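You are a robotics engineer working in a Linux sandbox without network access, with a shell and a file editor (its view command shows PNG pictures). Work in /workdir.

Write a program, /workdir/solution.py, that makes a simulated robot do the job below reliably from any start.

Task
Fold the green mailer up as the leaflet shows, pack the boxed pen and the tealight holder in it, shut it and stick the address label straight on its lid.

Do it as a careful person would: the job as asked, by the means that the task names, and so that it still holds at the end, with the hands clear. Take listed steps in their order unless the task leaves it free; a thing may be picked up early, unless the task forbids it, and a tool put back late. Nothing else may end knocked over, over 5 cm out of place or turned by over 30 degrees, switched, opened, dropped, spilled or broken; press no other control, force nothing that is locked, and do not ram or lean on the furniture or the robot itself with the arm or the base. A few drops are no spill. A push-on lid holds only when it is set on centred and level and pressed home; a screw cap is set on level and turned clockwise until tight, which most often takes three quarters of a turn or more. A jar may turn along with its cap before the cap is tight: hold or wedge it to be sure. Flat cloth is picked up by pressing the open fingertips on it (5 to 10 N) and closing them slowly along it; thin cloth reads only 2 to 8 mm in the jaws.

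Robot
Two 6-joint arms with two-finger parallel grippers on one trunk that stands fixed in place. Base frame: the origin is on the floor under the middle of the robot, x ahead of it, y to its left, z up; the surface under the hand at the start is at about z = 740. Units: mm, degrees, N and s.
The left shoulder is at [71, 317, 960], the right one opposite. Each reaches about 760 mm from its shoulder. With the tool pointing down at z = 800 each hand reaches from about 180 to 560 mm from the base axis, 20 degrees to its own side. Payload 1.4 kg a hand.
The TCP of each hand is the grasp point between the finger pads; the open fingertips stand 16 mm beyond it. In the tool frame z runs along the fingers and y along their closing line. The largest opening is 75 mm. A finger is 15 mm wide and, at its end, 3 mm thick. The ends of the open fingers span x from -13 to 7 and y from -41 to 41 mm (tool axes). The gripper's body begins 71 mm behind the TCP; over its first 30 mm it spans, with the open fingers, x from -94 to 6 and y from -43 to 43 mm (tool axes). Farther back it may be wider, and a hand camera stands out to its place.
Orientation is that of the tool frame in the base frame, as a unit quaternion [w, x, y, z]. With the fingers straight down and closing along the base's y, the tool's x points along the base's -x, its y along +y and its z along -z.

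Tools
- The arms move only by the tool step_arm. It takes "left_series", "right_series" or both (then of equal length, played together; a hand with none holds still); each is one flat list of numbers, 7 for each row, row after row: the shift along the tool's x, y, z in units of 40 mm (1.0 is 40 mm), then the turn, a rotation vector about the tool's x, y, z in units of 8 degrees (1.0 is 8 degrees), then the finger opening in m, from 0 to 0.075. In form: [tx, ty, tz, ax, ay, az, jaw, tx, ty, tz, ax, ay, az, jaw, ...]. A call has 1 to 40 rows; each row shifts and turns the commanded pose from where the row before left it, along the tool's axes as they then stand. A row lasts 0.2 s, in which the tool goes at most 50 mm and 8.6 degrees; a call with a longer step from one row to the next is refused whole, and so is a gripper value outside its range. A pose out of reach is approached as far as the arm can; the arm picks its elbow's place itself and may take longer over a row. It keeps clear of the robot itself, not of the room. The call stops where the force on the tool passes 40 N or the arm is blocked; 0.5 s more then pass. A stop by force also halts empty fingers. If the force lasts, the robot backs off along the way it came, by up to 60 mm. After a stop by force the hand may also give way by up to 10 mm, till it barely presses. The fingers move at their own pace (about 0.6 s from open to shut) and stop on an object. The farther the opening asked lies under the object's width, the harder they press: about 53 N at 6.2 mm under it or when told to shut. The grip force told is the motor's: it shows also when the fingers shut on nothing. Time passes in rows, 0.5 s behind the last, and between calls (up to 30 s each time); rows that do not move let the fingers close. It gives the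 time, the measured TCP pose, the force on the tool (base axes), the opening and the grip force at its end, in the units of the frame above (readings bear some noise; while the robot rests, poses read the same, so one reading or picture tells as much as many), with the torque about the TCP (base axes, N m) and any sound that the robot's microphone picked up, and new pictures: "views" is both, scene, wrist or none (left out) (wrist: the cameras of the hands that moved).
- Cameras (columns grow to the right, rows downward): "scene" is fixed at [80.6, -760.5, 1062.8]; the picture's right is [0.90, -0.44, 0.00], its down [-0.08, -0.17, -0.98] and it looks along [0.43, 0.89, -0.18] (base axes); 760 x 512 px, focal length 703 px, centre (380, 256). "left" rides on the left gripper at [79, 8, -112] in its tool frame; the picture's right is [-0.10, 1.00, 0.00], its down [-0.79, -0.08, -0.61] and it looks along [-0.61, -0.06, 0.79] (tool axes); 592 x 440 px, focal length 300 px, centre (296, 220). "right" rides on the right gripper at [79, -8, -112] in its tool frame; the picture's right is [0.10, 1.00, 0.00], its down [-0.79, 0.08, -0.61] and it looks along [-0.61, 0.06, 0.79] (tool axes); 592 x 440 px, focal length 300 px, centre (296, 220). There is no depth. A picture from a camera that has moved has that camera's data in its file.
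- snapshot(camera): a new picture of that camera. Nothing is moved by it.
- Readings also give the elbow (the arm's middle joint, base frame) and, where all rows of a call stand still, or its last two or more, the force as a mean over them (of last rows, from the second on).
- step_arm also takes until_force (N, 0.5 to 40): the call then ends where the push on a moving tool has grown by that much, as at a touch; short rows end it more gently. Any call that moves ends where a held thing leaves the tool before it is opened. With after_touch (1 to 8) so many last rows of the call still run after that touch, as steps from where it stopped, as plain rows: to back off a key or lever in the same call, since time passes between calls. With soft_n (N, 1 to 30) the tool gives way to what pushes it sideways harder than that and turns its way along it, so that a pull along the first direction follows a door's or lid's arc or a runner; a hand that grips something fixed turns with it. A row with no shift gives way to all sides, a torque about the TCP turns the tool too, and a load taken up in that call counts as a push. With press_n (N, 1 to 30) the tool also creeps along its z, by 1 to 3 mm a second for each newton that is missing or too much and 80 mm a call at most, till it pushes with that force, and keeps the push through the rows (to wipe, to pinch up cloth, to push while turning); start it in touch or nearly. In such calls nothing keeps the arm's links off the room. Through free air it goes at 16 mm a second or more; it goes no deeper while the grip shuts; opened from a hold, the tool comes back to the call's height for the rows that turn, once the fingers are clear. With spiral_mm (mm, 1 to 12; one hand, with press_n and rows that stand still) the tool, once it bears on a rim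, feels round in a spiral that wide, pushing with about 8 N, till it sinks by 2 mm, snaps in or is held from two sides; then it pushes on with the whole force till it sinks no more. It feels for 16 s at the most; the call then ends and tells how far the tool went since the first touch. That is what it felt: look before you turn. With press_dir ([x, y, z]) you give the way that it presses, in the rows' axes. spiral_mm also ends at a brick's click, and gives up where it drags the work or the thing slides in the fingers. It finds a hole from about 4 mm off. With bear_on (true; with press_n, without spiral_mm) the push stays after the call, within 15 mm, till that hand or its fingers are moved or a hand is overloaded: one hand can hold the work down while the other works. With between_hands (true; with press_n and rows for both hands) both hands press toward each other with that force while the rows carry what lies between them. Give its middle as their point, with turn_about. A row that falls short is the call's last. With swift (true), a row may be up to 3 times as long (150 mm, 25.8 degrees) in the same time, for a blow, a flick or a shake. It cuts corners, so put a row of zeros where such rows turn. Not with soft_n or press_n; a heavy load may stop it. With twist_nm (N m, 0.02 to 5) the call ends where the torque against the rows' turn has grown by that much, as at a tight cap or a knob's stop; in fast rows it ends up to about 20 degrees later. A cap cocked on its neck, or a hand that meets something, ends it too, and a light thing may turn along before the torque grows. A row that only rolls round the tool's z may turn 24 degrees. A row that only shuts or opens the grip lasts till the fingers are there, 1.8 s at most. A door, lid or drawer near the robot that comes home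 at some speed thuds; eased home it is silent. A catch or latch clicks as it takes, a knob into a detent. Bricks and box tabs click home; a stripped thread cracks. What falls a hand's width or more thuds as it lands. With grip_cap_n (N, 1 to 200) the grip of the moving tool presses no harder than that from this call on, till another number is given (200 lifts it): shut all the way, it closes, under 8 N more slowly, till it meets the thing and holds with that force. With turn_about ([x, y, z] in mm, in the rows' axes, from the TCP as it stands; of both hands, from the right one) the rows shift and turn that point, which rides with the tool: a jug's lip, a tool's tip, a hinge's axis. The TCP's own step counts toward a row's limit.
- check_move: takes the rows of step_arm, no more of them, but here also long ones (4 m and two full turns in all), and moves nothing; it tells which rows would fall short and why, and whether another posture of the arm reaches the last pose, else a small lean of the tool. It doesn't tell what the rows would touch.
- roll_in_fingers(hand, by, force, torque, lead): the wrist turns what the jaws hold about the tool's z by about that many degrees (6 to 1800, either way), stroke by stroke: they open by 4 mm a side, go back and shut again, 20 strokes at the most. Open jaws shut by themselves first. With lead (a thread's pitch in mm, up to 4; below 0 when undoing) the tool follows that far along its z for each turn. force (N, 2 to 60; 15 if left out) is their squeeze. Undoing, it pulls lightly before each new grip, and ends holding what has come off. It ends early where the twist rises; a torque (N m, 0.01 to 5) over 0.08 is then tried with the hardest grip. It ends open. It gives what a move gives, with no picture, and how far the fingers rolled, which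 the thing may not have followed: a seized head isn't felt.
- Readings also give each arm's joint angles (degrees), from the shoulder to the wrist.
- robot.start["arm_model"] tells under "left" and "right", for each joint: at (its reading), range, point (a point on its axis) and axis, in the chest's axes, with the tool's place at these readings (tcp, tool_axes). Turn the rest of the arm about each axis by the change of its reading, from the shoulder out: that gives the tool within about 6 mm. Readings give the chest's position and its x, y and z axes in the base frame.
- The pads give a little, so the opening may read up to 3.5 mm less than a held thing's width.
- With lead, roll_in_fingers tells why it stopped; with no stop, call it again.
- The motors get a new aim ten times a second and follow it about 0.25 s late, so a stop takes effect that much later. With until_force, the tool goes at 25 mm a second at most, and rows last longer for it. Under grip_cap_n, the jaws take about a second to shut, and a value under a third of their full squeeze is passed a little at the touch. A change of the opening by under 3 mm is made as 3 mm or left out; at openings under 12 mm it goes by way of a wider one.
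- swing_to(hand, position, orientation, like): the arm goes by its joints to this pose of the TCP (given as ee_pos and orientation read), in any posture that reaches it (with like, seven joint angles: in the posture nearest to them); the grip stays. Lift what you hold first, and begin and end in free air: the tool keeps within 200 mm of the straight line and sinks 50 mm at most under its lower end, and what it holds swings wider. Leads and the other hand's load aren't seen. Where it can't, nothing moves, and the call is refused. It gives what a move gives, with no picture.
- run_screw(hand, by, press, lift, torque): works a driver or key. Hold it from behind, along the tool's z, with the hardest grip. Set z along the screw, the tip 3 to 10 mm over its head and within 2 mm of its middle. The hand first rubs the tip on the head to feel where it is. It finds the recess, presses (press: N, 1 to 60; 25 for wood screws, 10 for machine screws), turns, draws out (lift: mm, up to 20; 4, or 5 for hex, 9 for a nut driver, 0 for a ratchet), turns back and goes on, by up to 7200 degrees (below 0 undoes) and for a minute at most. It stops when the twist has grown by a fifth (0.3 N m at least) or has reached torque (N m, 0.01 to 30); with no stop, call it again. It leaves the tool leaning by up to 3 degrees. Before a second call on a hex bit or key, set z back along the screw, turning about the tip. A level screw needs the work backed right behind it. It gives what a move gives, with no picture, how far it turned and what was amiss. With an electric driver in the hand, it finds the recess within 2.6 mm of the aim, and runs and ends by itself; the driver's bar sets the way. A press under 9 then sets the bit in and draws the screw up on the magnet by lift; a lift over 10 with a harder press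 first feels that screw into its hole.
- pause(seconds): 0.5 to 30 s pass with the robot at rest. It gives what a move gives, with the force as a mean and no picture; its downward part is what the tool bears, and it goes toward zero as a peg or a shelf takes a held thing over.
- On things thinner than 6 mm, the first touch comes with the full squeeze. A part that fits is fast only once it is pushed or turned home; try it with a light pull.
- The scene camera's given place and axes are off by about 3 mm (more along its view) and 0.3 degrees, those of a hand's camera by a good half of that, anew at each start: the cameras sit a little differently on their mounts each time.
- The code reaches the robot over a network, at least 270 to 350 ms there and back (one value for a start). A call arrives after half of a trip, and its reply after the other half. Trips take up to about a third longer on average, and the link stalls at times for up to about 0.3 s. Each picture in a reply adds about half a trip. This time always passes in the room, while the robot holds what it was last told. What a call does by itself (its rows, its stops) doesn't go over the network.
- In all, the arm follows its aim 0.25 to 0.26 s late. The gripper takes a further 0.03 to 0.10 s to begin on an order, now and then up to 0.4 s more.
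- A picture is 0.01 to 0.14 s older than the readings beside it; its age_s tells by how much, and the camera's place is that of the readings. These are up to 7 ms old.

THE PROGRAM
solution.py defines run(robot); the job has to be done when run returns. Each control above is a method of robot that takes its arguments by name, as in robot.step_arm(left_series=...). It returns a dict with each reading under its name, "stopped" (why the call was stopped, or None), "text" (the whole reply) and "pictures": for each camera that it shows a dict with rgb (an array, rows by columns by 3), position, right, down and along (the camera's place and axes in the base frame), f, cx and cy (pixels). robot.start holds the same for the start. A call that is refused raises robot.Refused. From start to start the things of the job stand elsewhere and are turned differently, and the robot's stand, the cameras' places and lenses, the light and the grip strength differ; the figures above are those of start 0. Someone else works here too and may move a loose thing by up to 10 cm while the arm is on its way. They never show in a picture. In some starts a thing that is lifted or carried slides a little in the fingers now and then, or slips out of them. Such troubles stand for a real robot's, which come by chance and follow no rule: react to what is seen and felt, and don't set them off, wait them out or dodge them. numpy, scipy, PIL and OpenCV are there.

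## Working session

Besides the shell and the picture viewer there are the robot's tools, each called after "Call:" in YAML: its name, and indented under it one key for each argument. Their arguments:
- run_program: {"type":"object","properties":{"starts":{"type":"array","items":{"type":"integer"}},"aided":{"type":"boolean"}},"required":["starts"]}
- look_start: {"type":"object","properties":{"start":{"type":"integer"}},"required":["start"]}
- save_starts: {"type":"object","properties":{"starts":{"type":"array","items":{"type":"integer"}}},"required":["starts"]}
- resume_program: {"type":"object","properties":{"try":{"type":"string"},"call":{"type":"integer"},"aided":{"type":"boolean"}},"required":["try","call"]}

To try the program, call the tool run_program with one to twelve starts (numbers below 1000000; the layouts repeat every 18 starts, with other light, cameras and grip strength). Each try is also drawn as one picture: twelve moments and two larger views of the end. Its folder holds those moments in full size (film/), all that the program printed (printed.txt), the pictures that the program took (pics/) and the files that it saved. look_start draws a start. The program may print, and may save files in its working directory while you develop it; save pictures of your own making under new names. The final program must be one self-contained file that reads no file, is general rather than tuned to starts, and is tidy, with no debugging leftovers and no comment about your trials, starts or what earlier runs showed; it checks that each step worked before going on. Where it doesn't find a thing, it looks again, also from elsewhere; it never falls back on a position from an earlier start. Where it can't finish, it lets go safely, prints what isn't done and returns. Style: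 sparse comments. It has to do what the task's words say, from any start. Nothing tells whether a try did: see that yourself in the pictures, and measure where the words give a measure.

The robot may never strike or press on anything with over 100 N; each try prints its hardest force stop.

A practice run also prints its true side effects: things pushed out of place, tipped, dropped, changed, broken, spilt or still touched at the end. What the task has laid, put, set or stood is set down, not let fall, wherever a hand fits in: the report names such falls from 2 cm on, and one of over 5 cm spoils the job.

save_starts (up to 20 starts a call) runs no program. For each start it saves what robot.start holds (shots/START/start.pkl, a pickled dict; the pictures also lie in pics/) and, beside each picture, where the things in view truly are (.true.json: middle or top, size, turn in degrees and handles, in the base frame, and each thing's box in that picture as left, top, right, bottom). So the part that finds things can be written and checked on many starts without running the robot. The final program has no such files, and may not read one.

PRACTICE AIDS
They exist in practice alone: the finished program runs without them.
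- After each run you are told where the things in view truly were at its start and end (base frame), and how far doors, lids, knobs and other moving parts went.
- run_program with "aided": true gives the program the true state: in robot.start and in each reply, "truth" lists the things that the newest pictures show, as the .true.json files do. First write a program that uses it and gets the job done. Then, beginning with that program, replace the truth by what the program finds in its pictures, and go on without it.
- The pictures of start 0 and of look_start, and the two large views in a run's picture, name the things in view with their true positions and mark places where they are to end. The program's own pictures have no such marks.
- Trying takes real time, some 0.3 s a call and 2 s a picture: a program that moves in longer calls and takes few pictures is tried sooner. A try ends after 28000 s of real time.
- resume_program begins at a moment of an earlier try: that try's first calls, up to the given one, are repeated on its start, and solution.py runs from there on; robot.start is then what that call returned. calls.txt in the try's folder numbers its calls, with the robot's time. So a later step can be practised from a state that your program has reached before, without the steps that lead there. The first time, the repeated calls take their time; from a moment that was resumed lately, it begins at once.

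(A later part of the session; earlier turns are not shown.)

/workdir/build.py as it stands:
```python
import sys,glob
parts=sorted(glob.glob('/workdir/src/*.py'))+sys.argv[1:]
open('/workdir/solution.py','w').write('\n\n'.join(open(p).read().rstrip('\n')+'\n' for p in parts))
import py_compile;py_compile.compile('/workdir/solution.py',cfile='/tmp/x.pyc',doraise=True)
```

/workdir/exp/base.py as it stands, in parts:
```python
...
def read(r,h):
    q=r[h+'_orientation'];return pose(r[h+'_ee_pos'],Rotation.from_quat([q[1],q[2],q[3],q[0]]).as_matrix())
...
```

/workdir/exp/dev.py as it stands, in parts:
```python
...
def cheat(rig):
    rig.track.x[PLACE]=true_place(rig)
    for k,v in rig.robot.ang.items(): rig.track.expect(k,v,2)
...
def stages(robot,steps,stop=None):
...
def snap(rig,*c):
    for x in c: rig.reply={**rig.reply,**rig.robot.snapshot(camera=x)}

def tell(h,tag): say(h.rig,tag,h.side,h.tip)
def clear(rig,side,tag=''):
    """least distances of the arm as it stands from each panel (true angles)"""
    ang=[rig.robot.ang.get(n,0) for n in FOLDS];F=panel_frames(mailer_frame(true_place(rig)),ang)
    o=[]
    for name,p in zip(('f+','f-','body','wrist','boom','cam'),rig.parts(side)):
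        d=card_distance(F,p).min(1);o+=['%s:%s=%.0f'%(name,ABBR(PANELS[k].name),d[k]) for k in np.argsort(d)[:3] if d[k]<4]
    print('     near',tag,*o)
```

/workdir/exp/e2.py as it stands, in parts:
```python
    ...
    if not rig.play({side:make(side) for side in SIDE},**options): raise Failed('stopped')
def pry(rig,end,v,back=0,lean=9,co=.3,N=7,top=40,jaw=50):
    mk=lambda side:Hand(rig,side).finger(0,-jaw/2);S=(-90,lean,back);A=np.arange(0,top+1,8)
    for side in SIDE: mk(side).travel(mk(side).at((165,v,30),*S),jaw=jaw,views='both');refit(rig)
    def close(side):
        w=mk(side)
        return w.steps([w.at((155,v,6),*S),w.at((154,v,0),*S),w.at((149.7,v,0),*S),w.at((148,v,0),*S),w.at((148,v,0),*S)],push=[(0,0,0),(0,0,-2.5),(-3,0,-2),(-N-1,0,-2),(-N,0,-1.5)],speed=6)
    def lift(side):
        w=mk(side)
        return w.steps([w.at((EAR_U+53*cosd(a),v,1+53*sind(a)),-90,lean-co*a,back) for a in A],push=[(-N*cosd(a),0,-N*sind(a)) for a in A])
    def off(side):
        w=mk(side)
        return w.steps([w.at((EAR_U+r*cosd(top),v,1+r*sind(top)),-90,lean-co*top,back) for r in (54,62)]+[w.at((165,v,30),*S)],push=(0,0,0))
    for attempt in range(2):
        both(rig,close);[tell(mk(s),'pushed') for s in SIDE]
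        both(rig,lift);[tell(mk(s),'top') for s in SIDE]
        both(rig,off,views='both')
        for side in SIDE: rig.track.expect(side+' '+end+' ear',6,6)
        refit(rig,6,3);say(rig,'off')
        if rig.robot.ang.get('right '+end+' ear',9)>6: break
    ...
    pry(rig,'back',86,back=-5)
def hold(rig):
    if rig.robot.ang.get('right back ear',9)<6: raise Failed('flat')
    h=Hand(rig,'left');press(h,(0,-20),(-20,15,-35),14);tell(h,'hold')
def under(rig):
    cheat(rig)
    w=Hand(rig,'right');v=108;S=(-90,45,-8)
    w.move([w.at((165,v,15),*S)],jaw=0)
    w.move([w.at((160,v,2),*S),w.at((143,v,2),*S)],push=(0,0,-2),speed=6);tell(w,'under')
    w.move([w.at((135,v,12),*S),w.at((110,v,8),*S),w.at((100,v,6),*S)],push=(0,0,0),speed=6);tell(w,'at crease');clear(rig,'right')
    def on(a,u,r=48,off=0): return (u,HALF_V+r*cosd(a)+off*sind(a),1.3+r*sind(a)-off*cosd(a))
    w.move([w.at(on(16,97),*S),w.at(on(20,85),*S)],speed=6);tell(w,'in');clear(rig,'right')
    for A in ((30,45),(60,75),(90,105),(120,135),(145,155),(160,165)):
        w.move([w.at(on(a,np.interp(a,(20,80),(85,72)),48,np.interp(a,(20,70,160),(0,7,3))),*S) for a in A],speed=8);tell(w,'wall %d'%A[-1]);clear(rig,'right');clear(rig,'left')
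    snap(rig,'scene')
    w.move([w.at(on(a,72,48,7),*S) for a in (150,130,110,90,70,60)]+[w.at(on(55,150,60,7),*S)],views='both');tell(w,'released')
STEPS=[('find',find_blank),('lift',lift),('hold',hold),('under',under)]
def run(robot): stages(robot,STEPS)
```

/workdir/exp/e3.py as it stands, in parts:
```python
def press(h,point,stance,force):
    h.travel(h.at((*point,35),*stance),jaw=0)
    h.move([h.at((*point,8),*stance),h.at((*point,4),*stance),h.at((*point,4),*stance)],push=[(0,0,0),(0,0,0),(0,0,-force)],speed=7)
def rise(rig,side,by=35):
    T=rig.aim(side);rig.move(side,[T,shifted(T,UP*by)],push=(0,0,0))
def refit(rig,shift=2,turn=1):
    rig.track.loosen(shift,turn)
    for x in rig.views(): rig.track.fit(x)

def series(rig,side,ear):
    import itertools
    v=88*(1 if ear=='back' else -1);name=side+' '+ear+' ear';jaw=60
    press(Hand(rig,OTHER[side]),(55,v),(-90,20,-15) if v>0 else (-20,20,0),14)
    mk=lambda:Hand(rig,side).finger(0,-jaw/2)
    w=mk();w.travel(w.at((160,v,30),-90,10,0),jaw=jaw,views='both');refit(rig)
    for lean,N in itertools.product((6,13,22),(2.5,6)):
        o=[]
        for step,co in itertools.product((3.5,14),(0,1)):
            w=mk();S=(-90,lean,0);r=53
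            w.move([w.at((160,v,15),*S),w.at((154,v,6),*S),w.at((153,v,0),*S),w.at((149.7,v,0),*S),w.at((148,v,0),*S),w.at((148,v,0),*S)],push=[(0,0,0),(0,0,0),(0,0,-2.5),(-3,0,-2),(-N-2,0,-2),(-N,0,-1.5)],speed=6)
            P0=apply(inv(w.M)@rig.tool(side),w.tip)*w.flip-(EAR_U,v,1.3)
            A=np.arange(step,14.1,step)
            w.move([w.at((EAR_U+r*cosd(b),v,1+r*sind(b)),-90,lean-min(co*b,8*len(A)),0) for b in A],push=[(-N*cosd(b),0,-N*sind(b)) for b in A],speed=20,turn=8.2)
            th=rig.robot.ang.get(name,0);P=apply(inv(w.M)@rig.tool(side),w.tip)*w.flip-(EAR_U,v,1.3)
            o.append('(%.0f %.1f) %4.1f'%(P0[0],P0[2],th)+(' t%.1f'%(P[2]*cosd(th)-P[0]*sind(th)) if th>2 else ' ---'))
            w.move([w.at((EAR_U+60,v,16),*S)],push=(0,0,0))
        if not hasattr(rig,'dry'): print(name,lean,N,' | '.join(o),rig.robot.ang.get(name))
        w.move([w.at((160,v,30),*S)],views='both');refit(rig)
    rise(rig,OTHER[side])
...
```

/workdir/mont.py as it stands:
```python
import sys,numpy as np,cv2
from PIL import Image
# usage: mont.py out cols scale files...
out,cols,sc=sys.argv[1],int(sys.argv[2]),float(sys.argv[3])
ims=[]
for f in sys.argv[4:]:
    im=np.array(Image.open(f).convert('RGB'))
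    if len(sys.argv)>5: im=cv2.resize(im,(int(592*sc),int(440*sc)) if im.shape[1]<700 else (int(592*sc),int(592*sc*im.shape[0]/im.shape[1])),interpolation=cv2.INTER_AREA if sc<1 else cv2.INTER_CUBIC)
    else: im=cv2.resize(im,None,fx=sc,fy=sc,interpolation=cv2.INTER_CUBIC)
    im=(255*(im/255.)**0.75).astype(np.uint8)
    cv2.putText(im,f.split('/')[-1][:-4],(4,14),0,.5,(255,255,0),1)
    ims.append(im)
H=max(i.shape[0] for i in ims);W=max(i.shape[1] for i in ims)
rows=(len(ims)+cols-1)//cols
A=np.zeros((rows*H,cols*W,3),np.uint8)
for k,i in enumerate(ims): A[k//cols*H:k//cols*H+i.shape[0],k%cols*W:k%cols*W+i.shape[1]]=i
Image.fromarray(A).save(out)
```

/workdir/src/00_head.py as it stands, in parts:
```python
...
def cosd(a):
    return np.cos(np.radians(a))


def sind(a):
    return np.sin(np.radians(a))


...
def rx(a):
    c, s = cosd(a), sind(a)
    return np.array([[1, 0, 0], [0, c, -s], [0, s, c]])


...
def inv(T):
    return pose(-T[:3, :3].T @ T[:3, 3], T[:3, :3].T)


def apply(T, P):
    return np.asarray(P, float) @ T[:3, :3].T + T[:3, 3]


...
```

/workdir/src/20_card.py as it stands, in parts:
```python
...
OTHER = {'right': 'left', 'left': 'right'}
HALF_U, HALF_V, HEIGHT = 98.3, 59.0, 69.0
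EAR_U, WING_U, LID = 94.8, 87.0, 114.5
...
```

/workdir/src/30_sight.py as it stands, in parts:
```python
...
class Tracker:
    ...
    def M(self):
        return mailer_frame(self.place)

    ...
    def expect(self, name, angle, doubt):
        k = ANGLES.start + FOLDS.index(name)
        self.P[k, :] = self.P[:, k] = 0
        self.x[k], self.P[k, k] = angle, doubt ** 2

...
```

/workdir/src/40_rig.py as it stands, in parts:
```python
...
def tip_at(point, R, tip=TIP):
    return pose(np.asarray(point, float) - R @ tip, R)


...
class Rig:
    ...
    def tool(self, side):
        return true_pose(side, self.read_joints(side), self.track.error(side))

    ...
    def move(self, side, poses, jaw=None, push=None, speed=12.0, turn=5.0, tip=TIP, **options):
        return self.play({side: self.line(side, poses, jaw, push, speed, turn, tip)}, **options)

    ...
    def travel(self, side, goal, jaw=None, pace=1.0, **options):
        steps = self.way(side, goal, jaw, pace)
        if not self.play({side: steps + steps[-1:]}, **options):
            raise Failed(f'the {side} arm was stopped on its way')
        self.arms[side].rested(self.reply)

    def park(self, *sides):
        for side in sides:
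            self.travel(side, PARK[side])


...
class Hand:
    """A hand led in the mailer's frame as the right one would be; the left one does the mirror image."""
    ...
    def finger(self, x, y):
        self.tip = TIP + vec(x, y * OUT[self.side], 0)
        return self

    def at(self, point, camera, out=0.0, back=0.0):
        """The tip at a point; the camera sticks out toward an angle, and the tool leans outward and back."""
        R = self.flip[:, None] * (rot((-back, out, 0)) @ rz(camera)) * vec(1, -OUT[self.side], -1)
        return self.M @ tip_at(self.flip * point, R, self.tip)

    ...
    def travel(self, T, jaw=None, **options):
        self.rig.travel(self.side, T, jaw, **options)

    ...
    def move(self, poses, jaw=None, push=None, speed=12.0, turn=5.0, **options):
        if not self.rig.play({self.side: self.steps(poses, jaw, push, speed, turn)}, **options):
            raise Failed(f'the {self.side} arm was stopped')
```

Call:
resume_program:
  try: "017_start3"
  call: 15
  aided: true

```text
start 3: the program ran to its end; ended at 83 s after 8 calls; force stops 0; side effects: none; picture: runs/026_start3/film.png
truly, at the start (base frame, mm): green mailer middle [384.0, -3.0, 741.0], turned -75.0 degrees; boxed pen middle [456.0, 402.0, 758.0], turned -58.0 degrees; green mailer inside top [387.0, -2.0, 743.0], turned -75.0 degrees; tealight holder middle [388.0, 339.0, 759.0], turned -60.0 degrees; address label middle [360.0, -433.0, 815.0], turned -111.0 degrees; green mailer right front ear middle [326.0, -144.0, 741.0], turned to -0.0 degrees (shut 90.0, open 0.0); green mailer front wall middle [294.0, -27.0, 741.0], turned to 0.0 degrees (shut 90.0, open 0.0); green mailer right outer wall middle [418.0, -131.0,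 741.0], turned to -0.0 degrees (shut 90.0, open 0.0); green mailer left inner wall middle [330.0, 198.0, 741.0], turned to 0.0 degrees (shut 90.0, open 0.0); green mailer left wall top middle [339.0, 162.0, 741.0], turned to 0.0 degrees (shut 90.0, open 0.0); green mailer right wall top middle [428.0, -168.0, 741.0], turned to 0.0 degrees (shut 90.0, open 0.0); green mailer left outer wall middle [349.0, 126.0, 741.0], turned to -0.0 degrees (shut 90.0, open 0.0); green mailer right inner wall middle [437.0, -204.0, 741.0], turned to 0.0 degrees (shut 90.0, open 0.0); green mailer left back ear middle [441.0, 138.0, 741.0], turned to 0.0 degrees (shut 90.0, open 0.0); green mailer left front ear middle [263.0, 91.0, 741.0], turned to -0.0 degrees (shut 90.0, open 0.0); green mailer right back ear middle [504.0, -96.0, 741.0], turned to 0.0 degrees (shut 90.0, open 0.0)
truly, at the end (base frame, mm): green mailer middle [367.0, 23.0, 741.0], turned -73.0 degrees; boxed pen middle [456.0, 402.0, 758.0], turned -58.0 degrees; green mailer inside top [371.0, 24.0, 743.0], turned -73.0 degrees; tealight holder middle [388.0, 339.0, 759.0], turned -60.0 degrees; address label middle [360.0, -433.0, 815.0], turned -111.0 degrees; green mailer left back ear middle [421.0, 165.0, 742.0], turned to 0.5 degrees (shut 90.0, open 0.0); green mailer right back ear middle [490.0, -67.0, 742.0], turned to 0.4 degrees (shut 90.0, open 0.0); green mailer right wall top middle [416.0, -141.0, 742.0], turned to -0.0 degrees (shut 90.0, open 0.0); green mailer left outer wall middle [329.0, 150.0, 742.0], turned to 0.4 degrees (shut 90.0, open 0.0); green mailer left lid wing middle [513.0, 184.0, 742.0], turned to 0.3 degrees (shut 90.0, open 0.0); green mailer right outer wall middle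 [405.0, -105.0, 742.0], turned to 0.1 degrees (shut 90.0, open 0.0); green mailer right inner wall middle [427.0, -177.0, 742.0], turned to -0.0 degrees (shut 90.0, open 0.0); green mailer left wall top middle [319.0, 186.0, 742.0], turned to 0.1 degrees (shut 90.0, open 0.0); green mailer right lid wing middle [577.0, -32.0, 742.0], turned to 0.0 degrees (shut 90.0, open 0.0); green mailer back wall middle [457.0, 49.0, 741.0], turned to -0.0 degrees (shut 90.0, open 0.0); green mailer left inner wall middle [308.0, 222.0, 743.0], turned to 0.1 degrees (shut 90.0, open 0.0)
truly, parts that move: green mailer right front ear turns from 90 (shut) to 0 (open) degrees: -0 at the start, -0 to -0 on the way, -0 at the end; green mailer front wall turns from 90 (shut) to 0 (open) degrees: 0 at the start, 0 to 0 on the way, 0 at the end; green mailer right outer wall turns from 90 (shut) to 0 (open) degrees: -0 at the start, -0 to 0.1 on the way, 0.1 at the end; green mailer left inner wall turns from 90 (shut) to 0 (open) degrees: 0 at the start, 0 to 0.1 on the way, 0.1 at the end; green mailer left wall top turns from 90 (shut) to 0 (open) degrees: 0 at the start, 0 to 0.1 on the way, 0.1 at the end; green mailer right wall top turns from 90 (shut) to 0 (open) degrees: 0 at the start, 0 to 0 on the way, -0 at the end; green mailer left outer wall turns from 90 (shut) to 0 (open) degrees: -0 at the start, -0 to 0.4 on the way, 0.4 at the end; green mailer right inner wall turns from 90 (shut) to 0 (open) degrees: 0 at the start, 0 to 0 on the way, -0 at the end
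resume 60.6_[29 off 0.3
    est-true [ 0.1 -0.1 -0.4] 
    est-true [-0.1  0.  -0.3] 
18 pushed aim [-148.   86.    0.] got [-146.3   82.8    1.6] F [-6.3 -2.2  0. ] gap 50.3 dM [-0.9 -1.   0.3] 
18 pushed aim [148.  86.   0.] got [145.8  83.2  -0.2] F [ 5.9 -4.   1.1] gap 50.3 dM [-0.9 -1.   0.3] 
19 top aim [-135.4   86.    35.1] got [-119.5   82.2   28.8] F [-5.2 -6.2  0.4] gap 50.0 dM [-3.9  3.   1.3] 
19 top aim [135.4  86.   35.1] got [114.5  78.7  20.5] F [ 2.6 -9.5 -0.5] gap 50.0 dM [-3.9  3.   1.3] 
    est-true [ 0.4  0.  -0.8] 
20 off dM [-0.4 -0.   0.8] 
21 pushed aim [-148.   86.    0.] got [-147.5   82.7    1.6] F [-4.1 -0.   1.5] gap 50.3 dM [-1.4 -0.   0.8] 
21 pushed aim [148.  86.   0.] got [144.2  84.3  -0.4] F [ 5.5 -5.6 -0.4] gap 50.3 dM [-1.4 -0.   0.8] 
22 top aim [-135.4   86.    35.1] got [-119.7   82.2   29.3] F [-5.3 -6.9  0.8] gap 50.0 dM [-13.4  23.    1.8] 
22 top aim [135.4  86.   35.1] got [113.2  79.2  22.3] F [ 1.  -3.   0.3] gap 50.0 dM [-13.4  23.    1.8] 
    est-true [ 0.8 -1.3 -0.7] 
23 off dM [-0.8  1.3  0.7] 
== lift done: call 23 t 83
Traceback (most recent call last):
  File "solution.py", line 919, in stages
    f(rig)
    ~^^^^^
  File "solution.py", line 970, in hold
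    if rig.robot.ang.get('right back ear',9)<6: raise Failed('flat')
                                                ^^^^^^^^^^^^^^^^^^^^
<run_path>.Failed: flat
```

```bash
cd /workdir; python3 - <<'E'
s=open('exp/e3.py').read()
s=s[:s.index('def series(')]+'''
def probe(rig,side,ear,cam,lean,back,N,jaw=50,co=.3,step=8):
    v=86*(1 if ear=='back' else -1);name=side+' '+ear+' ear'
    press(Hand(rig,OTHER[side]),(55,v),(-90,20,-15) if v>0 else (-20,20,0),14)
    mk=lambda:Hand(rig,side).finger(5,-jaw/2);S=(cam,lean,back)
    w=mk();w.travel(w.at((160,v,30),*S),jaw=jaw,views='both');refit(rig);w=mk();r=53
    w.move([w.at((155,v,6),*S),w.at((154,v,0),*S),w.at((149.7,v,0),*S),w.at((148,v,0),*S),w.at((148,v,0),*S)],push=[(0,0,0),(0,0,-2.5),(-3,0,-2),(-N-1,0,-2),(-N,0,-1.5)],speed=6)
    o=[]
    def note(a):
        th=rig.robot.ang.get(name,a);P=apply(inv(w.M)@rig.tool(side),w.tip)*w.flip-(EAR_U,v,1.3)
        o.append('%d:%.1f r%.1f t%.1f v%.0f'%(a,th,P[0]*cosd(th)+P[2]*sind(th),P[2]*cosd(th)-P[0]*sind(th),P[1]));return th
    last=note(0)
    for a in range(step,50,step):
        w.move([w.at((EAR_U+r*cosd(b),v,1+r*sind(b)),cam,lean-co*b,back) for b in (a-step/2,a)],push=[(-N*cosd(b),0,-N*sind(b)) for b in (a-step/2,a)])
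        th=note(a)
        if th<last-3 or (a>10 and th<2): break
        last=th
    w.move([w.at((EAR_U+r*cosd(a),v,1+r*sind(a)),cam,lean-co*a,back) for r in (54,62)]+[w.at((165,v,30),*S)],push=(0,0,0),views='wrist')
    if not hasattr(rig,'dry'): print(name,cam,lean,back,N,'rest',rig.robot.ang.get(name),' | '.join(o))
    rise(rig,OTHER[side])
def probes(rig):
    probe(rig,'right','back',-103,9,-6,7)
    probe(rig,'right','front',-103,9,-3,7)
    rig.park('right')
    probe(rig,'left','back',-78,9,-5,7)
    probe(rig,'left','back',-103,9,-5,7)
STEPS=[('find',find_blank),('probes',probes)]
def run(robot): stages(robot,STEPS)
'''
open('exp/e3.py','w').write(s)
E
python3 build.py exp/dev.py exp/e3.py; python3 dry.py probes 384,-3,-75
```

```text
(384, -3, -75) probes 8 (98s)
```

Call:
resume_program:
  try: "017_start3"
  call: 15
  aided: true

```text
start 3: the program ran to its end; ended at 146 s after 41 calls; force stops 0; side effects: none; picture: runs/027_start3/film.png
truly, at the start (base frame, mm): green mailer middle [384.0, -3.0, 741.0], turned -75.0 degrees; boxed pen middle [456.0, 402.0, 758.0], turned -58.0 degrees; green mailer inside top [387.0, -2.0, 743.0], turned -75.0 degrees; tealight holder middle [388.0, 339.0, 759.0], turned -60.0 degrees; address label middle [360.0, -433.0, 815.0], turned -111.0 degrees; green mailer right front ear middle [326.0, -144.0, 741.0], turned to -0.0 degrees (shut 90.0, open 0.0); green mailer front wall middle [294.0, -27.0, 741.0], turned to 0.0 degrees (shut 90.0, open 0.0); green mailer right outer wall middle [418.0, -131.0, 741.0], turned to -0.0 degrees (shut 90.0, open 0.0); green mailer left inner wall middle [330.0, 198.0, 741.0], turned to 0.0 degrees (shut 90.0, open 0.0); green mailer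 left wall top middle [339.0, 162.0, 741.0], turned to 0.0 degrees (shut 90.0, open 0.0); green mailer right wall top middle [428.0, -168.0, 741.0], turned to 0.0 degrees (shut 90.0, open 0.0); green mailer left outer wall middle [349.0, 126.0, 741.0], turned to -0.0 degrees (shut 90.0, open 0.0); green mailer right inner wall middle [437.0, -204.0, 741.0], turned to 0.0 degrees (shut 90.0, open 0.0); green mailer left back ear middle [441.0, 138.0, 741.0], turned to 0.0 degrees (shut 90.0, open 0.0); green mailer left front ear middle [263.0, 91.0, 741.0], turned to -0.0 degrees (shut 90.0, open 0.0); green mailer right back ear middle [504.0, -96.0, 741.0], turned to 0.0 degrees (shut 90.0, open 0.0)
truly, at the end (base frame, mm): green mailer middle [384.0, -3.0, 741.0], turned -75.0 degrees; boxed pen middle [456.0, 402.0, 758.0], turned -58.0 degrees; green mailer inside top [387.0, -2.0, 743.0], turned -75.0 degrees; tealight holder middle [388.0, 339.0, 759.0], turned -60.0 degrees; address label middle [360.0, -433.0, 815.0], turned -111.0 degrees; green mailer left back ear middle [441.0, 138.0, 742.0], turned to 0.0 degrees (shut 90.0, open 0.0); green mailer right back ear middle [504.0, -96.0, 746.0], turned to 10.6 degrees (shut 90.0, open 0.0); green mailer back wall middle [474.0, 21.0, 741.0], turned to -0.0 degrees (shut 90.0, open 0.0); green mailer left outer wall middle [349.0, 126.0, 742.0], turned to 0.0 degrees (shut 90.0, open 0.0); green mailer left wall top middle [340.0, 162.0, 742.0], turned to -0.0 degrees (shut 90.0, open 0.0); green mailer left lid wing middle [534.0, 154.0, 742.0], turned to 0.0 degrees (shut 90.0, open 0.0); green mailer right outer wall middle [418.0, -131.0, 742.0], turned to 0.0 degrees (shut 90.0, open 0.0); green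 mailer left inner wall middle [330.0, 198.0, 742.0], turned to -0.0 degrees (shut 90.0, open 0.0); green mailer right lid wing middle [592.0, -64.0, 742.0], turned to 0.0 degrees (shut 90.0, open 0.0); green mailer lid middle [563.0, 45.0, 742.0], turned to 0.0 degrees (shut 90.0, open 0.0); green mailer right wall top middle [428.0, -168.0, 742.0], turned to -0.0 degrees (shut 90.0, open 0.0)
truly, parts that move: green mailer right front ear turns from 90 (shut) to 0 (open) degrees: -0 at the start, -0 to 43.6 on the way, 17.5 at the end; green mailer front wall turns from 90 (shut) to 0 (open) degrees: 0 at the start, 0 to 0 on the way, 0 at the end; green mailer right outer wall turns from 90 (shut) to 0 (open) degrees: -0 at the start, -0 to -0 on the way, 0 at the end; green mailer left inner wall turns from 90 (shut) to 0 (open) degrees: 0 at the start, 0 to 0 on the way, -0 at the end; green mailer left wall top turns from 90 (shut) to 0 (open) degrees: 0 at the start, 0 to 0 on the way, -0 at the end; green mailer right wall top turns from 90 (shut) to 0 (open) degrees: 0 at the start, 0 to 0 on the way, -0 at the end; green mailer left outer wall turns from 90 (shut) to 0 (open) degrees: -0 at the start, -0 to -0 on the way, 0 at the end; green mailer right inner wall turns from 90 (shut) to 0 (open) degrees: 0 at the start, 0 to 0 on the way, -0 at the end
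resume 60.6_[29 off 0.3
right back ear -103 9 -6 7 rest 10.6 0:-0.0 r51.5 t-1.8 v-3 | 8:6.6 r51.8 t-1.4 v-3 | 16:12.5 r52.0 t-0.9 v-3 | 24:19.2 r51.9 t-1.1 v-3 | 32:21.0 r51.9 t-1.0 v-3 | 40:26.5 r52.1 t-1.0 v-3 | 48:32.2 r52.0 t-1.0 v-3
right front ear -103 9 -3 7 rest 17.5 0:-0.0 r52.7 t-2.0 v-3 | 8:8.2 r52.9 t-1.4 v-3 | 16:14.4 r52.8 t-1.6 v-3 | 24:21.0 r52.8 t-1.6 v-3 | 32:28.9 r53.0 t-1.6 v-3 | 40:36.0 r53.0 t-1.4 v-3 | 48:43.6 r53.1 t-1.6 v-3
left back ear -78 9 -5 7 rest 0.0 0:0.0 r53.2 t-1.3 v-5 | 8:0.0 r31.6 t9.9 v2 | 16:0.0 r27.5 t16.4 v1
left back ear -103 9 -5 7 rest 0.0 0:0.0 r30.2 t5.4 v-1 | 8:0.0 r28.9 t14.0 v1 | 16:0.0 r28.4 t17.7 v-1
== probes done: call 56 t 146
```

```bash
cd /workdir
python3 - <<'E'
s=open('exp/e2.py').read()
a=s.index('def pry(');b=s.index('def hold(')
s=s[:a]+'''def pry(rig,side,v,hold,back=-4,lean=9,co=.3,N=7,top=50,jaw=50,cam=-104):
    name=side+(' back ear' if v>0 else ' front ear')
    press(Hand(rig,OTHER[side]),(55,v),hold,14)
    mk=lambda:Hand(rig,side).finger(5,-jaw/2);w=mk();S=(cam,lean,back)
    w.travel(w.at((165,v,30),*S),jaw=jaw,views='both');refit(rig)
    for attempt in range(4):
        w=mk();A=np.arange(0,top+1,5)
        w.move([w.at((158,v,6),*S),w.at((158,v,0),*S),w.at((158,v,0),*S),w.at((148,v,0),*S),w.at((148,v,0),*S)],push=[(0,0,0),(0,0,-3),(0,0,-4),(-N+2,0,-3.5),(-N-1,0,-2.5)],speed=5);tell(w,'pushed')
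        w.move([w.at((EAR_U+53*cosd(a),v,1+53*sind(a)),cam,lean-co*a,back) for a in A],push=[(-N*cosd(a),0,-N*sind(a)) for a in A]);tell(w,'top')
        w.move([w.at((EAR_U+r*cosd(top),v,1+r*sind(top)),cam,lean-co*top,back) for r in (54,62)]+[w.at((165,v,30),*S)],push=(0,0,0),views='both')
        rig.track.expect(name,8,8);refit(rig);tell(w,'off')
        if rig.robot.ang.get(name,9)>6: break
    rise(rig,OTHER[side])
def lift(rig):
    pry(rig,'right',86,(-90,20,-15),back=-6)
'''+s[b:]
open('exp/e2.py','w').write(s)
E
python3 build.py exp/dev.py exp/e2.py; python3 dry.py lift 384,-3,-75
```

```text
(384, -3, -75) lift 7 (20s); hold 60 (6s); under 5 (25s)
```

Call:
resume_program:
  try: "017_start3"
  call: 15
  aided: true

```text
start 3: the program ran to its end; ended at 112 s after 21 calls; force stops 0; side effects: ml box is still touched; picture: runs/028_start3/film.png
truly, at the start (base frame, mm): green mailer middle [384.0, -3.0, 741.0], turned -75.0 degrees; boxed pen middle [456.0, 402.0, 758.0], turned -58.0 degrees; green mailer inside top [387.0, -2.0, 743.0], turned -75.0 degrees; tealight holder middle [388.0, 339.0, 759.0], turned -60.0 degrees; address label middle [360.0, -433.0, 815.0], turned -111.0 degrees; green mailer right front ear middle [326.0, -144.0, 741.0], turned to -0.0 degrees (shut 90.0, open 0.0); green mailer front wall middle [294.0, -27.0, 741.0], turned to 0.0 degrees (shut 90.0, open 0.0); green mailer right outer wall middle [418.0, -131.0, 741.0], turned to -0.0 degrees (shut 90.0, open 0.0); green mailer left inner wall middle [330.0, 198.0, 741.0], turned to 0.0 degrees (shut 90.0, open 0.0); green mailer left wall top middle [339.0, 162.0, 741.0], turned to 0.0 degrees (shut 90.0, open 0.0); green mailer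 right wall top middle [428.0, -168.0, 741.0], turned to 0.0 degrees (shut 90.0, open 0.0); green mailer left outer wall middle [349.0, 126.0, 741.0], turned to -0.0 degrees (shut 90.0, open 0.0); green mailer right inner wall middle [437.0, -204.0, 741.0], turned to 0.0 degrees (shut 90.0, open 0.0); green mailer left back ear middle [441.0, 138.0, 741.0], turned to 0.0 degrees (shut 90.0, open 0.0); green mailer left front ear middle [263.0, 91.0, 741.0], turned to -0.0 degrees (shut 90.0, open 0.0); green mailer right back ear middle [504.0, -96.0, 741.0], turned to 0.0 degrees (shut 90.0, open 0.0)
truly, at the end (base frame, mm): green mailer middle [384.0, -2.0, 741.0], turned -74.0 degrees; boxed pen middle [456.0, 402.0, 758.0], turned -58.0 degrees; green mailer inside top [388.0, -1.0, 743.0], turned -74.0 degrees; tealight holder middle [388.0, 339.0, 759.0], turned -60.0 degrees; address label middle [360.0, -433.0, 815.0], turned -111.0 degrees; green mailer right back ear middle [503.0, -86.0, 761.0], turned to 46.1 degrees (shut 90.0, open 0.0); green mailer front wall middle [294.0, -27.0, 742.0], turned to 0.1 degrees (shut 90.0, open 0.0); green mailer right wall top middle [430.0, -167.0, 742.0], turned to -0.0 degrees (shut 90.0, open 0.0); green mailer right outer wall middle [420.0, -130.0, 741.0], turned to 0.0 degrees (shut 90.0, open 0.0); green mailer right inner wall middle [440.0, -202.0, 742.0], turned to -0.0 degrees (shut 90.0, open 0.0); green mailer right lid wing middle [593.0, -61.0, 742.0], turned to 0.0 degrees (shut 90.0, open 0.0); green mailer back wall middle [474.0, 23.0, 742.0], turned to 0.3 degrees (shut 90.0, open 0.0); green mailer left outer wall middle [348.0, 126.0, 742.0], turned to 0.1 degrees (shut 90.0, open 0.0);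 green mailer left front ear middle [263.0, 90.0, 742.0], turned to 0.0 degrees (shut 90.0, open 0.0); green mailer right front ear middle [328.0, -144.0, 742.0], turned to 0.0 degrees (shut 90.0, open 0.0); green mailer left wall top middle [338.0, 163.0, 742.0], turned to -0.0 degrees (shut 90.0, open 0.0)
truly, parts that move: green mailer right front ear turns from 90 (shut) to 0 (open) degrees: -0 at the start, -0 to -0 on the way, 0 at the end; green mailer front wall turns from 90 (shut) to 0 (open) degrees: 0 at the start, 0 to 0.1 on the way, 0.1 at the end; green mailer right outer wall turns from 90 (shut) to 0 (open) degrees: -0 at the start, -0 to -0 on the way, 0 at the end; green mailer left inner wall turns from 90 (shut) to 0 (open) degrees: 0 at the start, 0 to 0 on the way, -0 at the end; green mailer left wall top turns from 90 (shut) to 0 (open) degrees: 0 at the start, 0 to 0 on the way, -0 at the end; green mailer right wall top turns from 90 (shut) to 0 (open) degrees: 0 at the start, 0 to 0 on the way, -0 at the end; green mailer left outer wall turns from 90 (shut) to 0 (open) degrees: -0 at the start, -0 to 0.1 on the way, 0.1 at the end; green mailer right inner wall turns from 90 (shut) to 0 (open) degrees: 0 at the start, 0 to 0 on the way, -0 at the end
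resume 60.6_[29 off 0.3
    est-true [ 0.1  0.4 -0.3] 
19 pushed aim [148.  86.   0.] got [145.7  82.9  -0.8] F [ 6.3 -5.9  3. ] gap 50.3 dM [-0.1 -0.4  0.3] 
20 top aim [128.9  86.   41.6] got [137.   83.5  32. ] F [ 2.  11.   0.9] gap 50.3 dM [-0.1 -0.4  0.3] Rbe=36
    est-true [-0.2 -0.2 -0.3] 
21 off aim [164.5  85.8  29.6] got [165.7  86.   29.8] F [-0.5  7.3  0.9] gap 50.0 dM [0.2 0.2 0.3] Rbe=13
== lift done: call 22 t 81
24 hold aim [  0. -20.   4.] got [ -2.8 -20.6   3.8] F [-0.4 -2.1 15.1] gap 0.0 dM [0.2 0.2 0.3] Rbe=13
== hold done: call 24 t 87
26 under aim [143. 108.   2.] got [151.9 109.2   2.5] F [ 4.5 12.3 -3.2] gap 0.0 dM [0. 0. 0.] Rbe=13
27 at crease aim [100. 108.   6.] got [107.3 109.6   4. ] F [ 4.  13.7 -4. ] gap 0.0 dM [0. 1. 1.] Rbe=48
     near  f+:Rbe=-0
28 in aim [ 85.  104.1  17.7] got [ 98.1 106.8  11.4] F [ 3.8  4.3 -1.8] gap 0.0 dM [0. 1. 1.] Rbe=61
     near  f+:Rbe=-1 f-:Rbe=-1
29 wall 45 aim [79.6 95.4 32.8] got [ 97.6 103.1  17.7] F [ 3.2  4.5 -4. ] gap 0.0 dM [0. 1. 1.] Rbe=65 back=4
     near  f+:Rbe=-1 f-:Rbe=-1
     near  f+:base=-1 f-:base=-1
30 wall 75 aim [73.1 78.  45.9] got [81.  79.2 40.9] F [ 2.5  5.6 -1. ] gap 0.0 dM [0. 1. 1.] Rbe=106
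     near  f+:Rbe=-1 f-:Rbe=-1
     near  f+:base=-1 f-:base=-1
31 wall 105 aim [72.  51.8 49.1] got [77.  52.  46.1] F [ 1.1  9.3 -2. ] gap 0.0 dM [0. 1. 1.] Rbe=100
     near  f+:Rbe=2 f-:Rbe=2
     near  f+:base=-1 f-:base=-1
32 wall 135 aim [72.  28.  38.1] got [74.6 27.1 33.9] F [ 0.9  4.8 -1.4] gap 0.0 dM [0. 1. 1.] Rbe=55
     near 
     near  f+:base=-1 f-:base=-1
33 wall 155 aim [72.  16.9 24.5] got [72.4 15.6 21.8] F [ 0.1 -5.8  0.7] gap 0.0 dM [0. 1. 1.] Rbe=55
     near 
     near  f+:base=-1 f-:base=-1
34 wall 165 aim [72.  13.4 16.6] got [73.  12.7 14.7] F [ 0.1 -0.4  1.3] gap 0.0 dM [0. 1. 1.] Rbe=55
     near 
     near  f+:base=-1 f-:base=-1
   ! 35  taken
36 released aim [150.   99.1  46.4] got [150.5  97.9  46.3] F [-1.8 -7.7  0.5] gap 0.0 dM [0. 1. 1.] Rbe=46
== under done: call 36 t 111
```

```bash
cd /workdir
python3 - <<'E'
s=open('exp/e2.py').read()
a=s.index('def under(');b=s.index('STEPS=')
s=s[:a]+'''def slant(way,lean): return way-90,lean*cosd(way),lean*sind(way)
def under(rig):
    cheat(rig)
    w=Hand(rig,'right').finger(0,-37.5);v=103;S=slant(-22,62)
    w.travel(w.at((170,v,25),*S),jaw=75)
    w.move([w.at((162,v,4),*S),w.at((160,v,2),*S),w.at((135,v,2),*S)],push=[(0,0,0),(0,0,-1.5),(-1.5,0,-1.5)],speed=6);tell(w,'under')
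    w.move([w.at((100,v,2),*S)],push=(-2,0,-1.5),speed=6);tell(w,'at crease')
    w.move([w.at((85,v,2),*S)],push=(-4,0,-1),speed=4,views='both');tell(w,'in');clear(rig,'right')
    def on(a,u,r=44,off=0): return (u,HALF_V+r*cosd(a)+off*sind(a),1.3+r*sind(a)-off*cosd(a))
    w.move([w.at(on(15,80,44,7),*S)],push=(-3,0,0),speed=4);tell(w,'up')
    for A in ((25,35),(45,55),(65,75)):
        w.move([w.at(on(a,76,44,np.interp(a,(20,70),(10,11))),*S) for a in A],push=(-1,0,0),speed=6);tell(w,'wall %d'%A[-1]);clear(rig,'right');clear(rig,'left')
    snap(rig,'scene')
    w.move([w.at(on(a,76,44,11),*S) for a in (60,45,30)]+[w.at(on(25,170,44,11),*S)],push=(0,0,0),views='both');tell(w,'released')
'''+s[b:]
open('exp/e2.py','w').write(s)
E
python3 build.py exp/dev.py exp/e2.py; python3 dry.py hold 384,-3,-75
```

```text
(384, -3, -75) hold 32 (6s); under 27 (20s)
```

Call:
resume_program:
  try: "028_start3"
  call: 24
  aided: true

```text
start 3: the program ran to its end; ended at 108 s after 10 calls; force stops 0; side effects: ml box is still touched; picture: runs/029_start3/film.png
truly, at the start (base frame, mm): green mailer middle [384.0, -3.0, 741.0], turned -75.0 degrees; boxed pen middle [456.0, 402.0, 758.0], turned -58.0 degrees; green mailer inside top [387.0, -2.0, 743.0], turned -75.0 degrees; tealight holder middle [388.0, 339.0, 759.0], turned -60.0 degrees; address label middle [360.0, -433.0, 815.0], turned -111.0 degrees; green mailer right front ear middle [326.0, -144.0, 741.0], turned to -0.0 degrees (shut 90.0, open 0.0); green mailer front wall middle [294.0, -27.0, 741.0], turned to 0.0 degrees (shut 90.0, open 0.0); green mailer right outer wall middle [418.0, -131.0, 741.0], turned to -0.0 degrees (shut 90.0, open 0.0); green mailer left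 inner wall middle [330.0, 198.0, 741.0], turned to 0.0 degrees (shut 90.0, open 0.0); green mailer left wall top middle [339.0, 162.0, 741.0], turned to 0.0 degrees (shut 90.0, open 0.0); green mailer right wall top middle [428.0, -168.0, 741.0], turned to 0.0 degrees (shut 90.0, open 0.0); green mailer left outer wall middle [349.0, 126.0, 741.0], turned to -0.0 degrees (shut 90.0, open 0.0); green mailer right inner wall middle [437.0, -204.0, 741.0], turned to 0.0 degrees (shut 90.0, open 0.0); green mailer left back ear middle [441.0, 138.0, 741.0], turned to 0.0 degrees (shut 90.0, open 0.0); green mailer left front ear middle [263.0, 91.0, 741.0], turned to -0.0 degrees (shut 90.0, open 0.0); green mailer right back ear middle [504.0, -96.0, 741.0], turned to 0.0 degrees (shut 90.0, open 0.0)
truly, at the end (base frame, mm): green mailer middle [386.0, 0.0, 741.0], turned -73.0 degrees; boxed pen middle [456.0, 402.0, 758.0], turned -58.0 degrees; green mailer inside top [390.0, 2.0, 743.0], turned -73.0 degrees; tealight holder middle [388.0, 339.0, 759.0], turned -60.0 degrees; address label middle [360.0, -433.0, 815.0], turned -111.0 degrees; green mailer front wall middle [297.0, -27.0, 742.0], turned to 1.2 degrees (shut 90.0, open 0.0); green mailer right back ear middle [509.0, -87.0, 751.0], turned to 19.3 degrees (shut 90.0, open 0.0); green mailer right wall top middle [436.0, -163.0, 742.0], turned to -0.0 degrees (shut 90.0, open 0.0); green mailer right inner wall middle [447.0, -198.0, 742.0], turned to -0.0 degrees (shut 90.0, open 0.0); green mailer right outer wall middle [425.0, -127.0, 742.0], turned to 0.0 degrees (shut 90.0, open 0.0); green mailer right lid wing middle [596.0, -52.0, 742.0], turned to 0.0 degrees (shut 90.0, open 0.0); green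 mailer back wall middle [475.0, 28.0, 742.0], turned to 0.5 degrees (shut 90.0, open 0.0); green mailer left front ear middle [262.0, 89.0, 742.0], turned to 0.1 degrees (shut 90.0, open 0.0); green mailer left outer wall middle [346.0, 128.0, 742.0], turned to 0.4 degrees (shut 90.0, open 0.0); green mailer right front ear middle [334.0, -143.0, 742.0], turned to 0.0 degrees (shut 90.0, open 0.0); green mailer left wall top middle [335.0, 164.0, 742.0], turned to -0.0 degrees (shut 90.0, open 0.0)
truly, parts that move: green mailer right front ear turns from 90 (shut) to 0 (open) degrees: -0 at the start, -0 to -0 on the way, 0 at the end; green mailer front wall turns from 90 (shut) to 0 (open) degrees: 0 at the start, 0 to 4 on the way, 1.2 at the end; green mailer right outer wall turns from 90 (shut) to 0 (open) degrees: -0 at the start, -0 to 0.3 on the way, 0 at the end; green mailer left inner wall turns from 90 (shut) to 0 (open) degrees: 0 at the start, 0 to 0 on the way, -0 at the end; green mailer left wall top turns from 90 (shut) to 0 (open) degrees: 0 at the start, 0 to 0 on the way, -0 at the end; green mailer right wall top turns from 90 (shut) to 0 (open) degrees: 0 at the start, 0 to 0 on the way, -0 at the end; green mailer left outer wall turns from 90 (shut) to 0 (open) degrees: -0 at the start, -0 to 0.6 on the way, 0.4 at the end; green mailer right inner wall turns from 90 (shut) to 0 (open) degrees: 0 at the start, 0 to 0 on the way, -0 at the end
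resume 87.1_[35 off 0.3
26 under aim [135. 103.   2.] got [140.5 105.6   3.8] F [4.1 3.3 2.2] gap 74.7 dM [0. 0. 0.] Rbe=13
27 at crease aim [100. 103.   2.] got [104.1 106.2   4.2] F [3.3 3.  1.3] gap 74.7 dM [0. 0. 0.] Rbe=24
28 in aim [ 85. 103.   2.] got [ 92.4 108.7   4.4] F [6.4 4.  0.7] gap 75.1 dM [1. 2. 1.] Rbe=30
     near  f-:Rbe=-1 f-:back=-1
29 up aim [ 80.  103.3   5.9] got [ 90.3 109.5   4.7] F [ 5.  -0.1  0.7] gap 75.1 dM [1. 2. 1.] Rbe=31 back=2
30 wall 35 aim [ 76.  101.   18.1] got [ 90.6 109.7   6.4] F [ 4.4  5.7 -4.2] gap 75.1 dM [1. 2. 2.] Rbe=33 back=4
     near  f-:Rbe=-1 f-:back=-1
     near  f+:base=-1 f-:base=-1
31 wall 55 aim [76.  93.  31.2] got [ 91.4 105.7  14.6] F [ 1.8  6.3 -5. ] gap 75.1 dM [1. 2. 2.] tilt 1 z 743.0 Rbe=38 back=10
     near  f-:Rbe=-1 f-:back=3
     near  f+:base=-1 f-:base=-1
32 wall 75 aim [76. 81. 41.] got [ 93.  101.4  24.4] F [ 3.1  9.4 -7.7] gap 75.1 dM [1. 2. 1.] tilt 4 z 746.0 front=4 Rbe=39 back=11
     near  f-:Rbe=-1
     near  f+:base=1 f-:base=-0
   ! 33  taken
34 released aim [170.  103.5   9.9] got [170.4 103.1  10.5] F [-1.   0.6  1. ] gap 75.1 dM [2. 3. 2.] Rbe=19
== under done: call 34 t 107
```

```bash
cd /workdir; ls runs/029_start3/pics runs/029_start3/film; python3 mont.py tmp/m.png 2 1 $(ls runs/029_start3/pics/*.png | tail -6 | head -4)
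```

```text
runs/029_start3/film:
00_58s.png
01_64s.png
02_70s.png
03_76s.png
04_85s.png
05_90s.png
06_90s.png
07_97s.png
08_104s.png
09_104s.png
10_107s.png
11_108s.png

runs/029_start3/pics:
043_right.json
043_right.png
043_scene.json
043_scene.png
049_scene.json
049_scene.png
050_right.json
050_right.png
050_scene.json
050_scene.png
```

View /workdir/tmp/m.png

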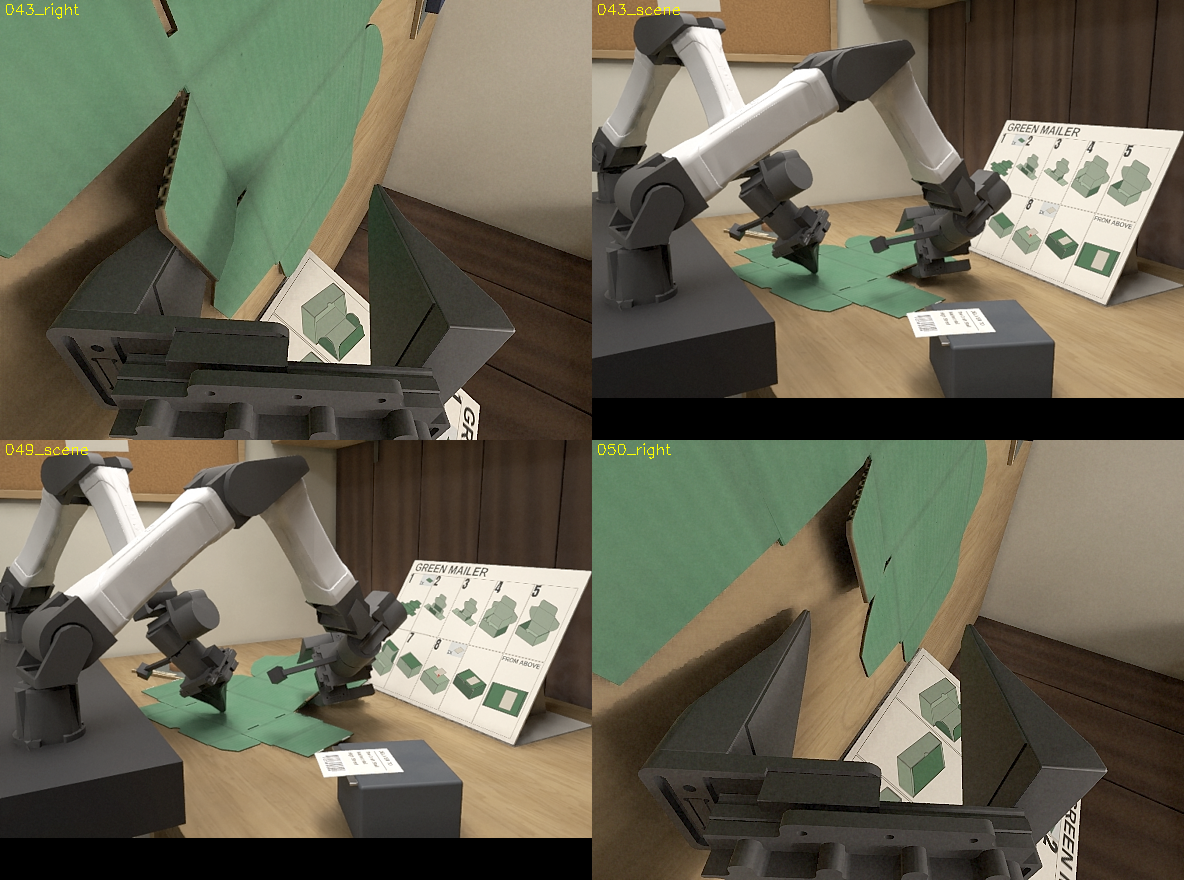

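```bash
cd /workdir
python3 - <<'E'
s=open('exp/e2.py').read()
a=s.index('def hold(');b=s.index('STEPS=')
s=s[:a]+'''def hold(rig):
    h=Hand(rig,'left');press(h,(0,28),(-20,15,-35),16);tell(h,'hold')
def slant(way,lean): return way-90,lean*cosd(way),lean*sind(way)
def on(a,u,r,off=0): return (u,HALF_V+r*cosd(a)+off*sind(a),1.3+r*sind(a)-off*cosd(a))
def normal(a,F,u=0): return (-u,-F*sind(a),F*cosd(a))
def rolled(w,T,a):
    return tip_at(apply(T,w.tip),w.M[:3,:3]@rx(a)@w.M[:3,:3].T@T[:3,:3],w.tip)
def under(rig):
    cheat(rig)
    w=Hand(rig,'right').finger(0,-37.5);r=50;v=HALF_V+r;S=slant(-15,62)
    w.travel(w.at((170,v,25),*S),jaw=75)
    w.move([w.at((162,v,5),*S),w.at((160,v,3),*S),w.at((135,v,3),*S),w.at((94,v,3),*S)],push=[(0,0,0),(0,0,-1.5),(-1.5,0,-1.5),(-4,0,-1)],speed=8);tell(w,'at crease')
    for A in ((0,5,10,15),(20,25,30),(35,40)):
        w.move([rolled(w,w.at(on(a,94,r,-2),*S),a*.6) for a in A],push=[normal(a,min(3.5,a/3.5),4) for a in A],speed=6);tell(w,'wall %d'%A[-1])
    w.move([rolled(w,w.at(on(a,u,r,off),*S),a*.6) for a,u,off in ((30,94,-2),(20,94,-2),(10,96,0),(2,100,-1))],push=[normal(30,1.5,3),normal(20,.5,2),(0,0,0),(0,0,-1)],speed=6);tell(w,'down')
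    w.move([w.at((78,v,3),*S)],push=(-2,0,-1),speed=6,views='both');tell(w,'in')
    for A in ((20,30,40),(50,60),(70,80)):
        w.move([rolled(w,w.at(on(a,78,r,8),*S),max(0,a-20)*.5) for a in A],push=[normal(a,3.5,1) for a in A],speed=8);tell(w,'wall %d'%A[-1]);clear(rig,'right')
    snap(rig,'scene')
    w.move([rolled(w,w.at(on(a,78,r,8),*S),max(0,a-20)*.5) for a in (65,50,35)]+[rolled(w,w.at(on(35,170,r,8),*S),8)],push=[normal(65,2),normal(50,1),(0,0,0),(0,0,0)],views='both');tell(w,'released')
'''+s[b:]
open('exp/e2.py','w').write(s)
E
python3 build.py exp/dev.py exp/e2.py; python3 dry.py hold 384,-3,-75
```

```text
(384, -3, -75) hold 32 (6s); under 11 (26s)
```

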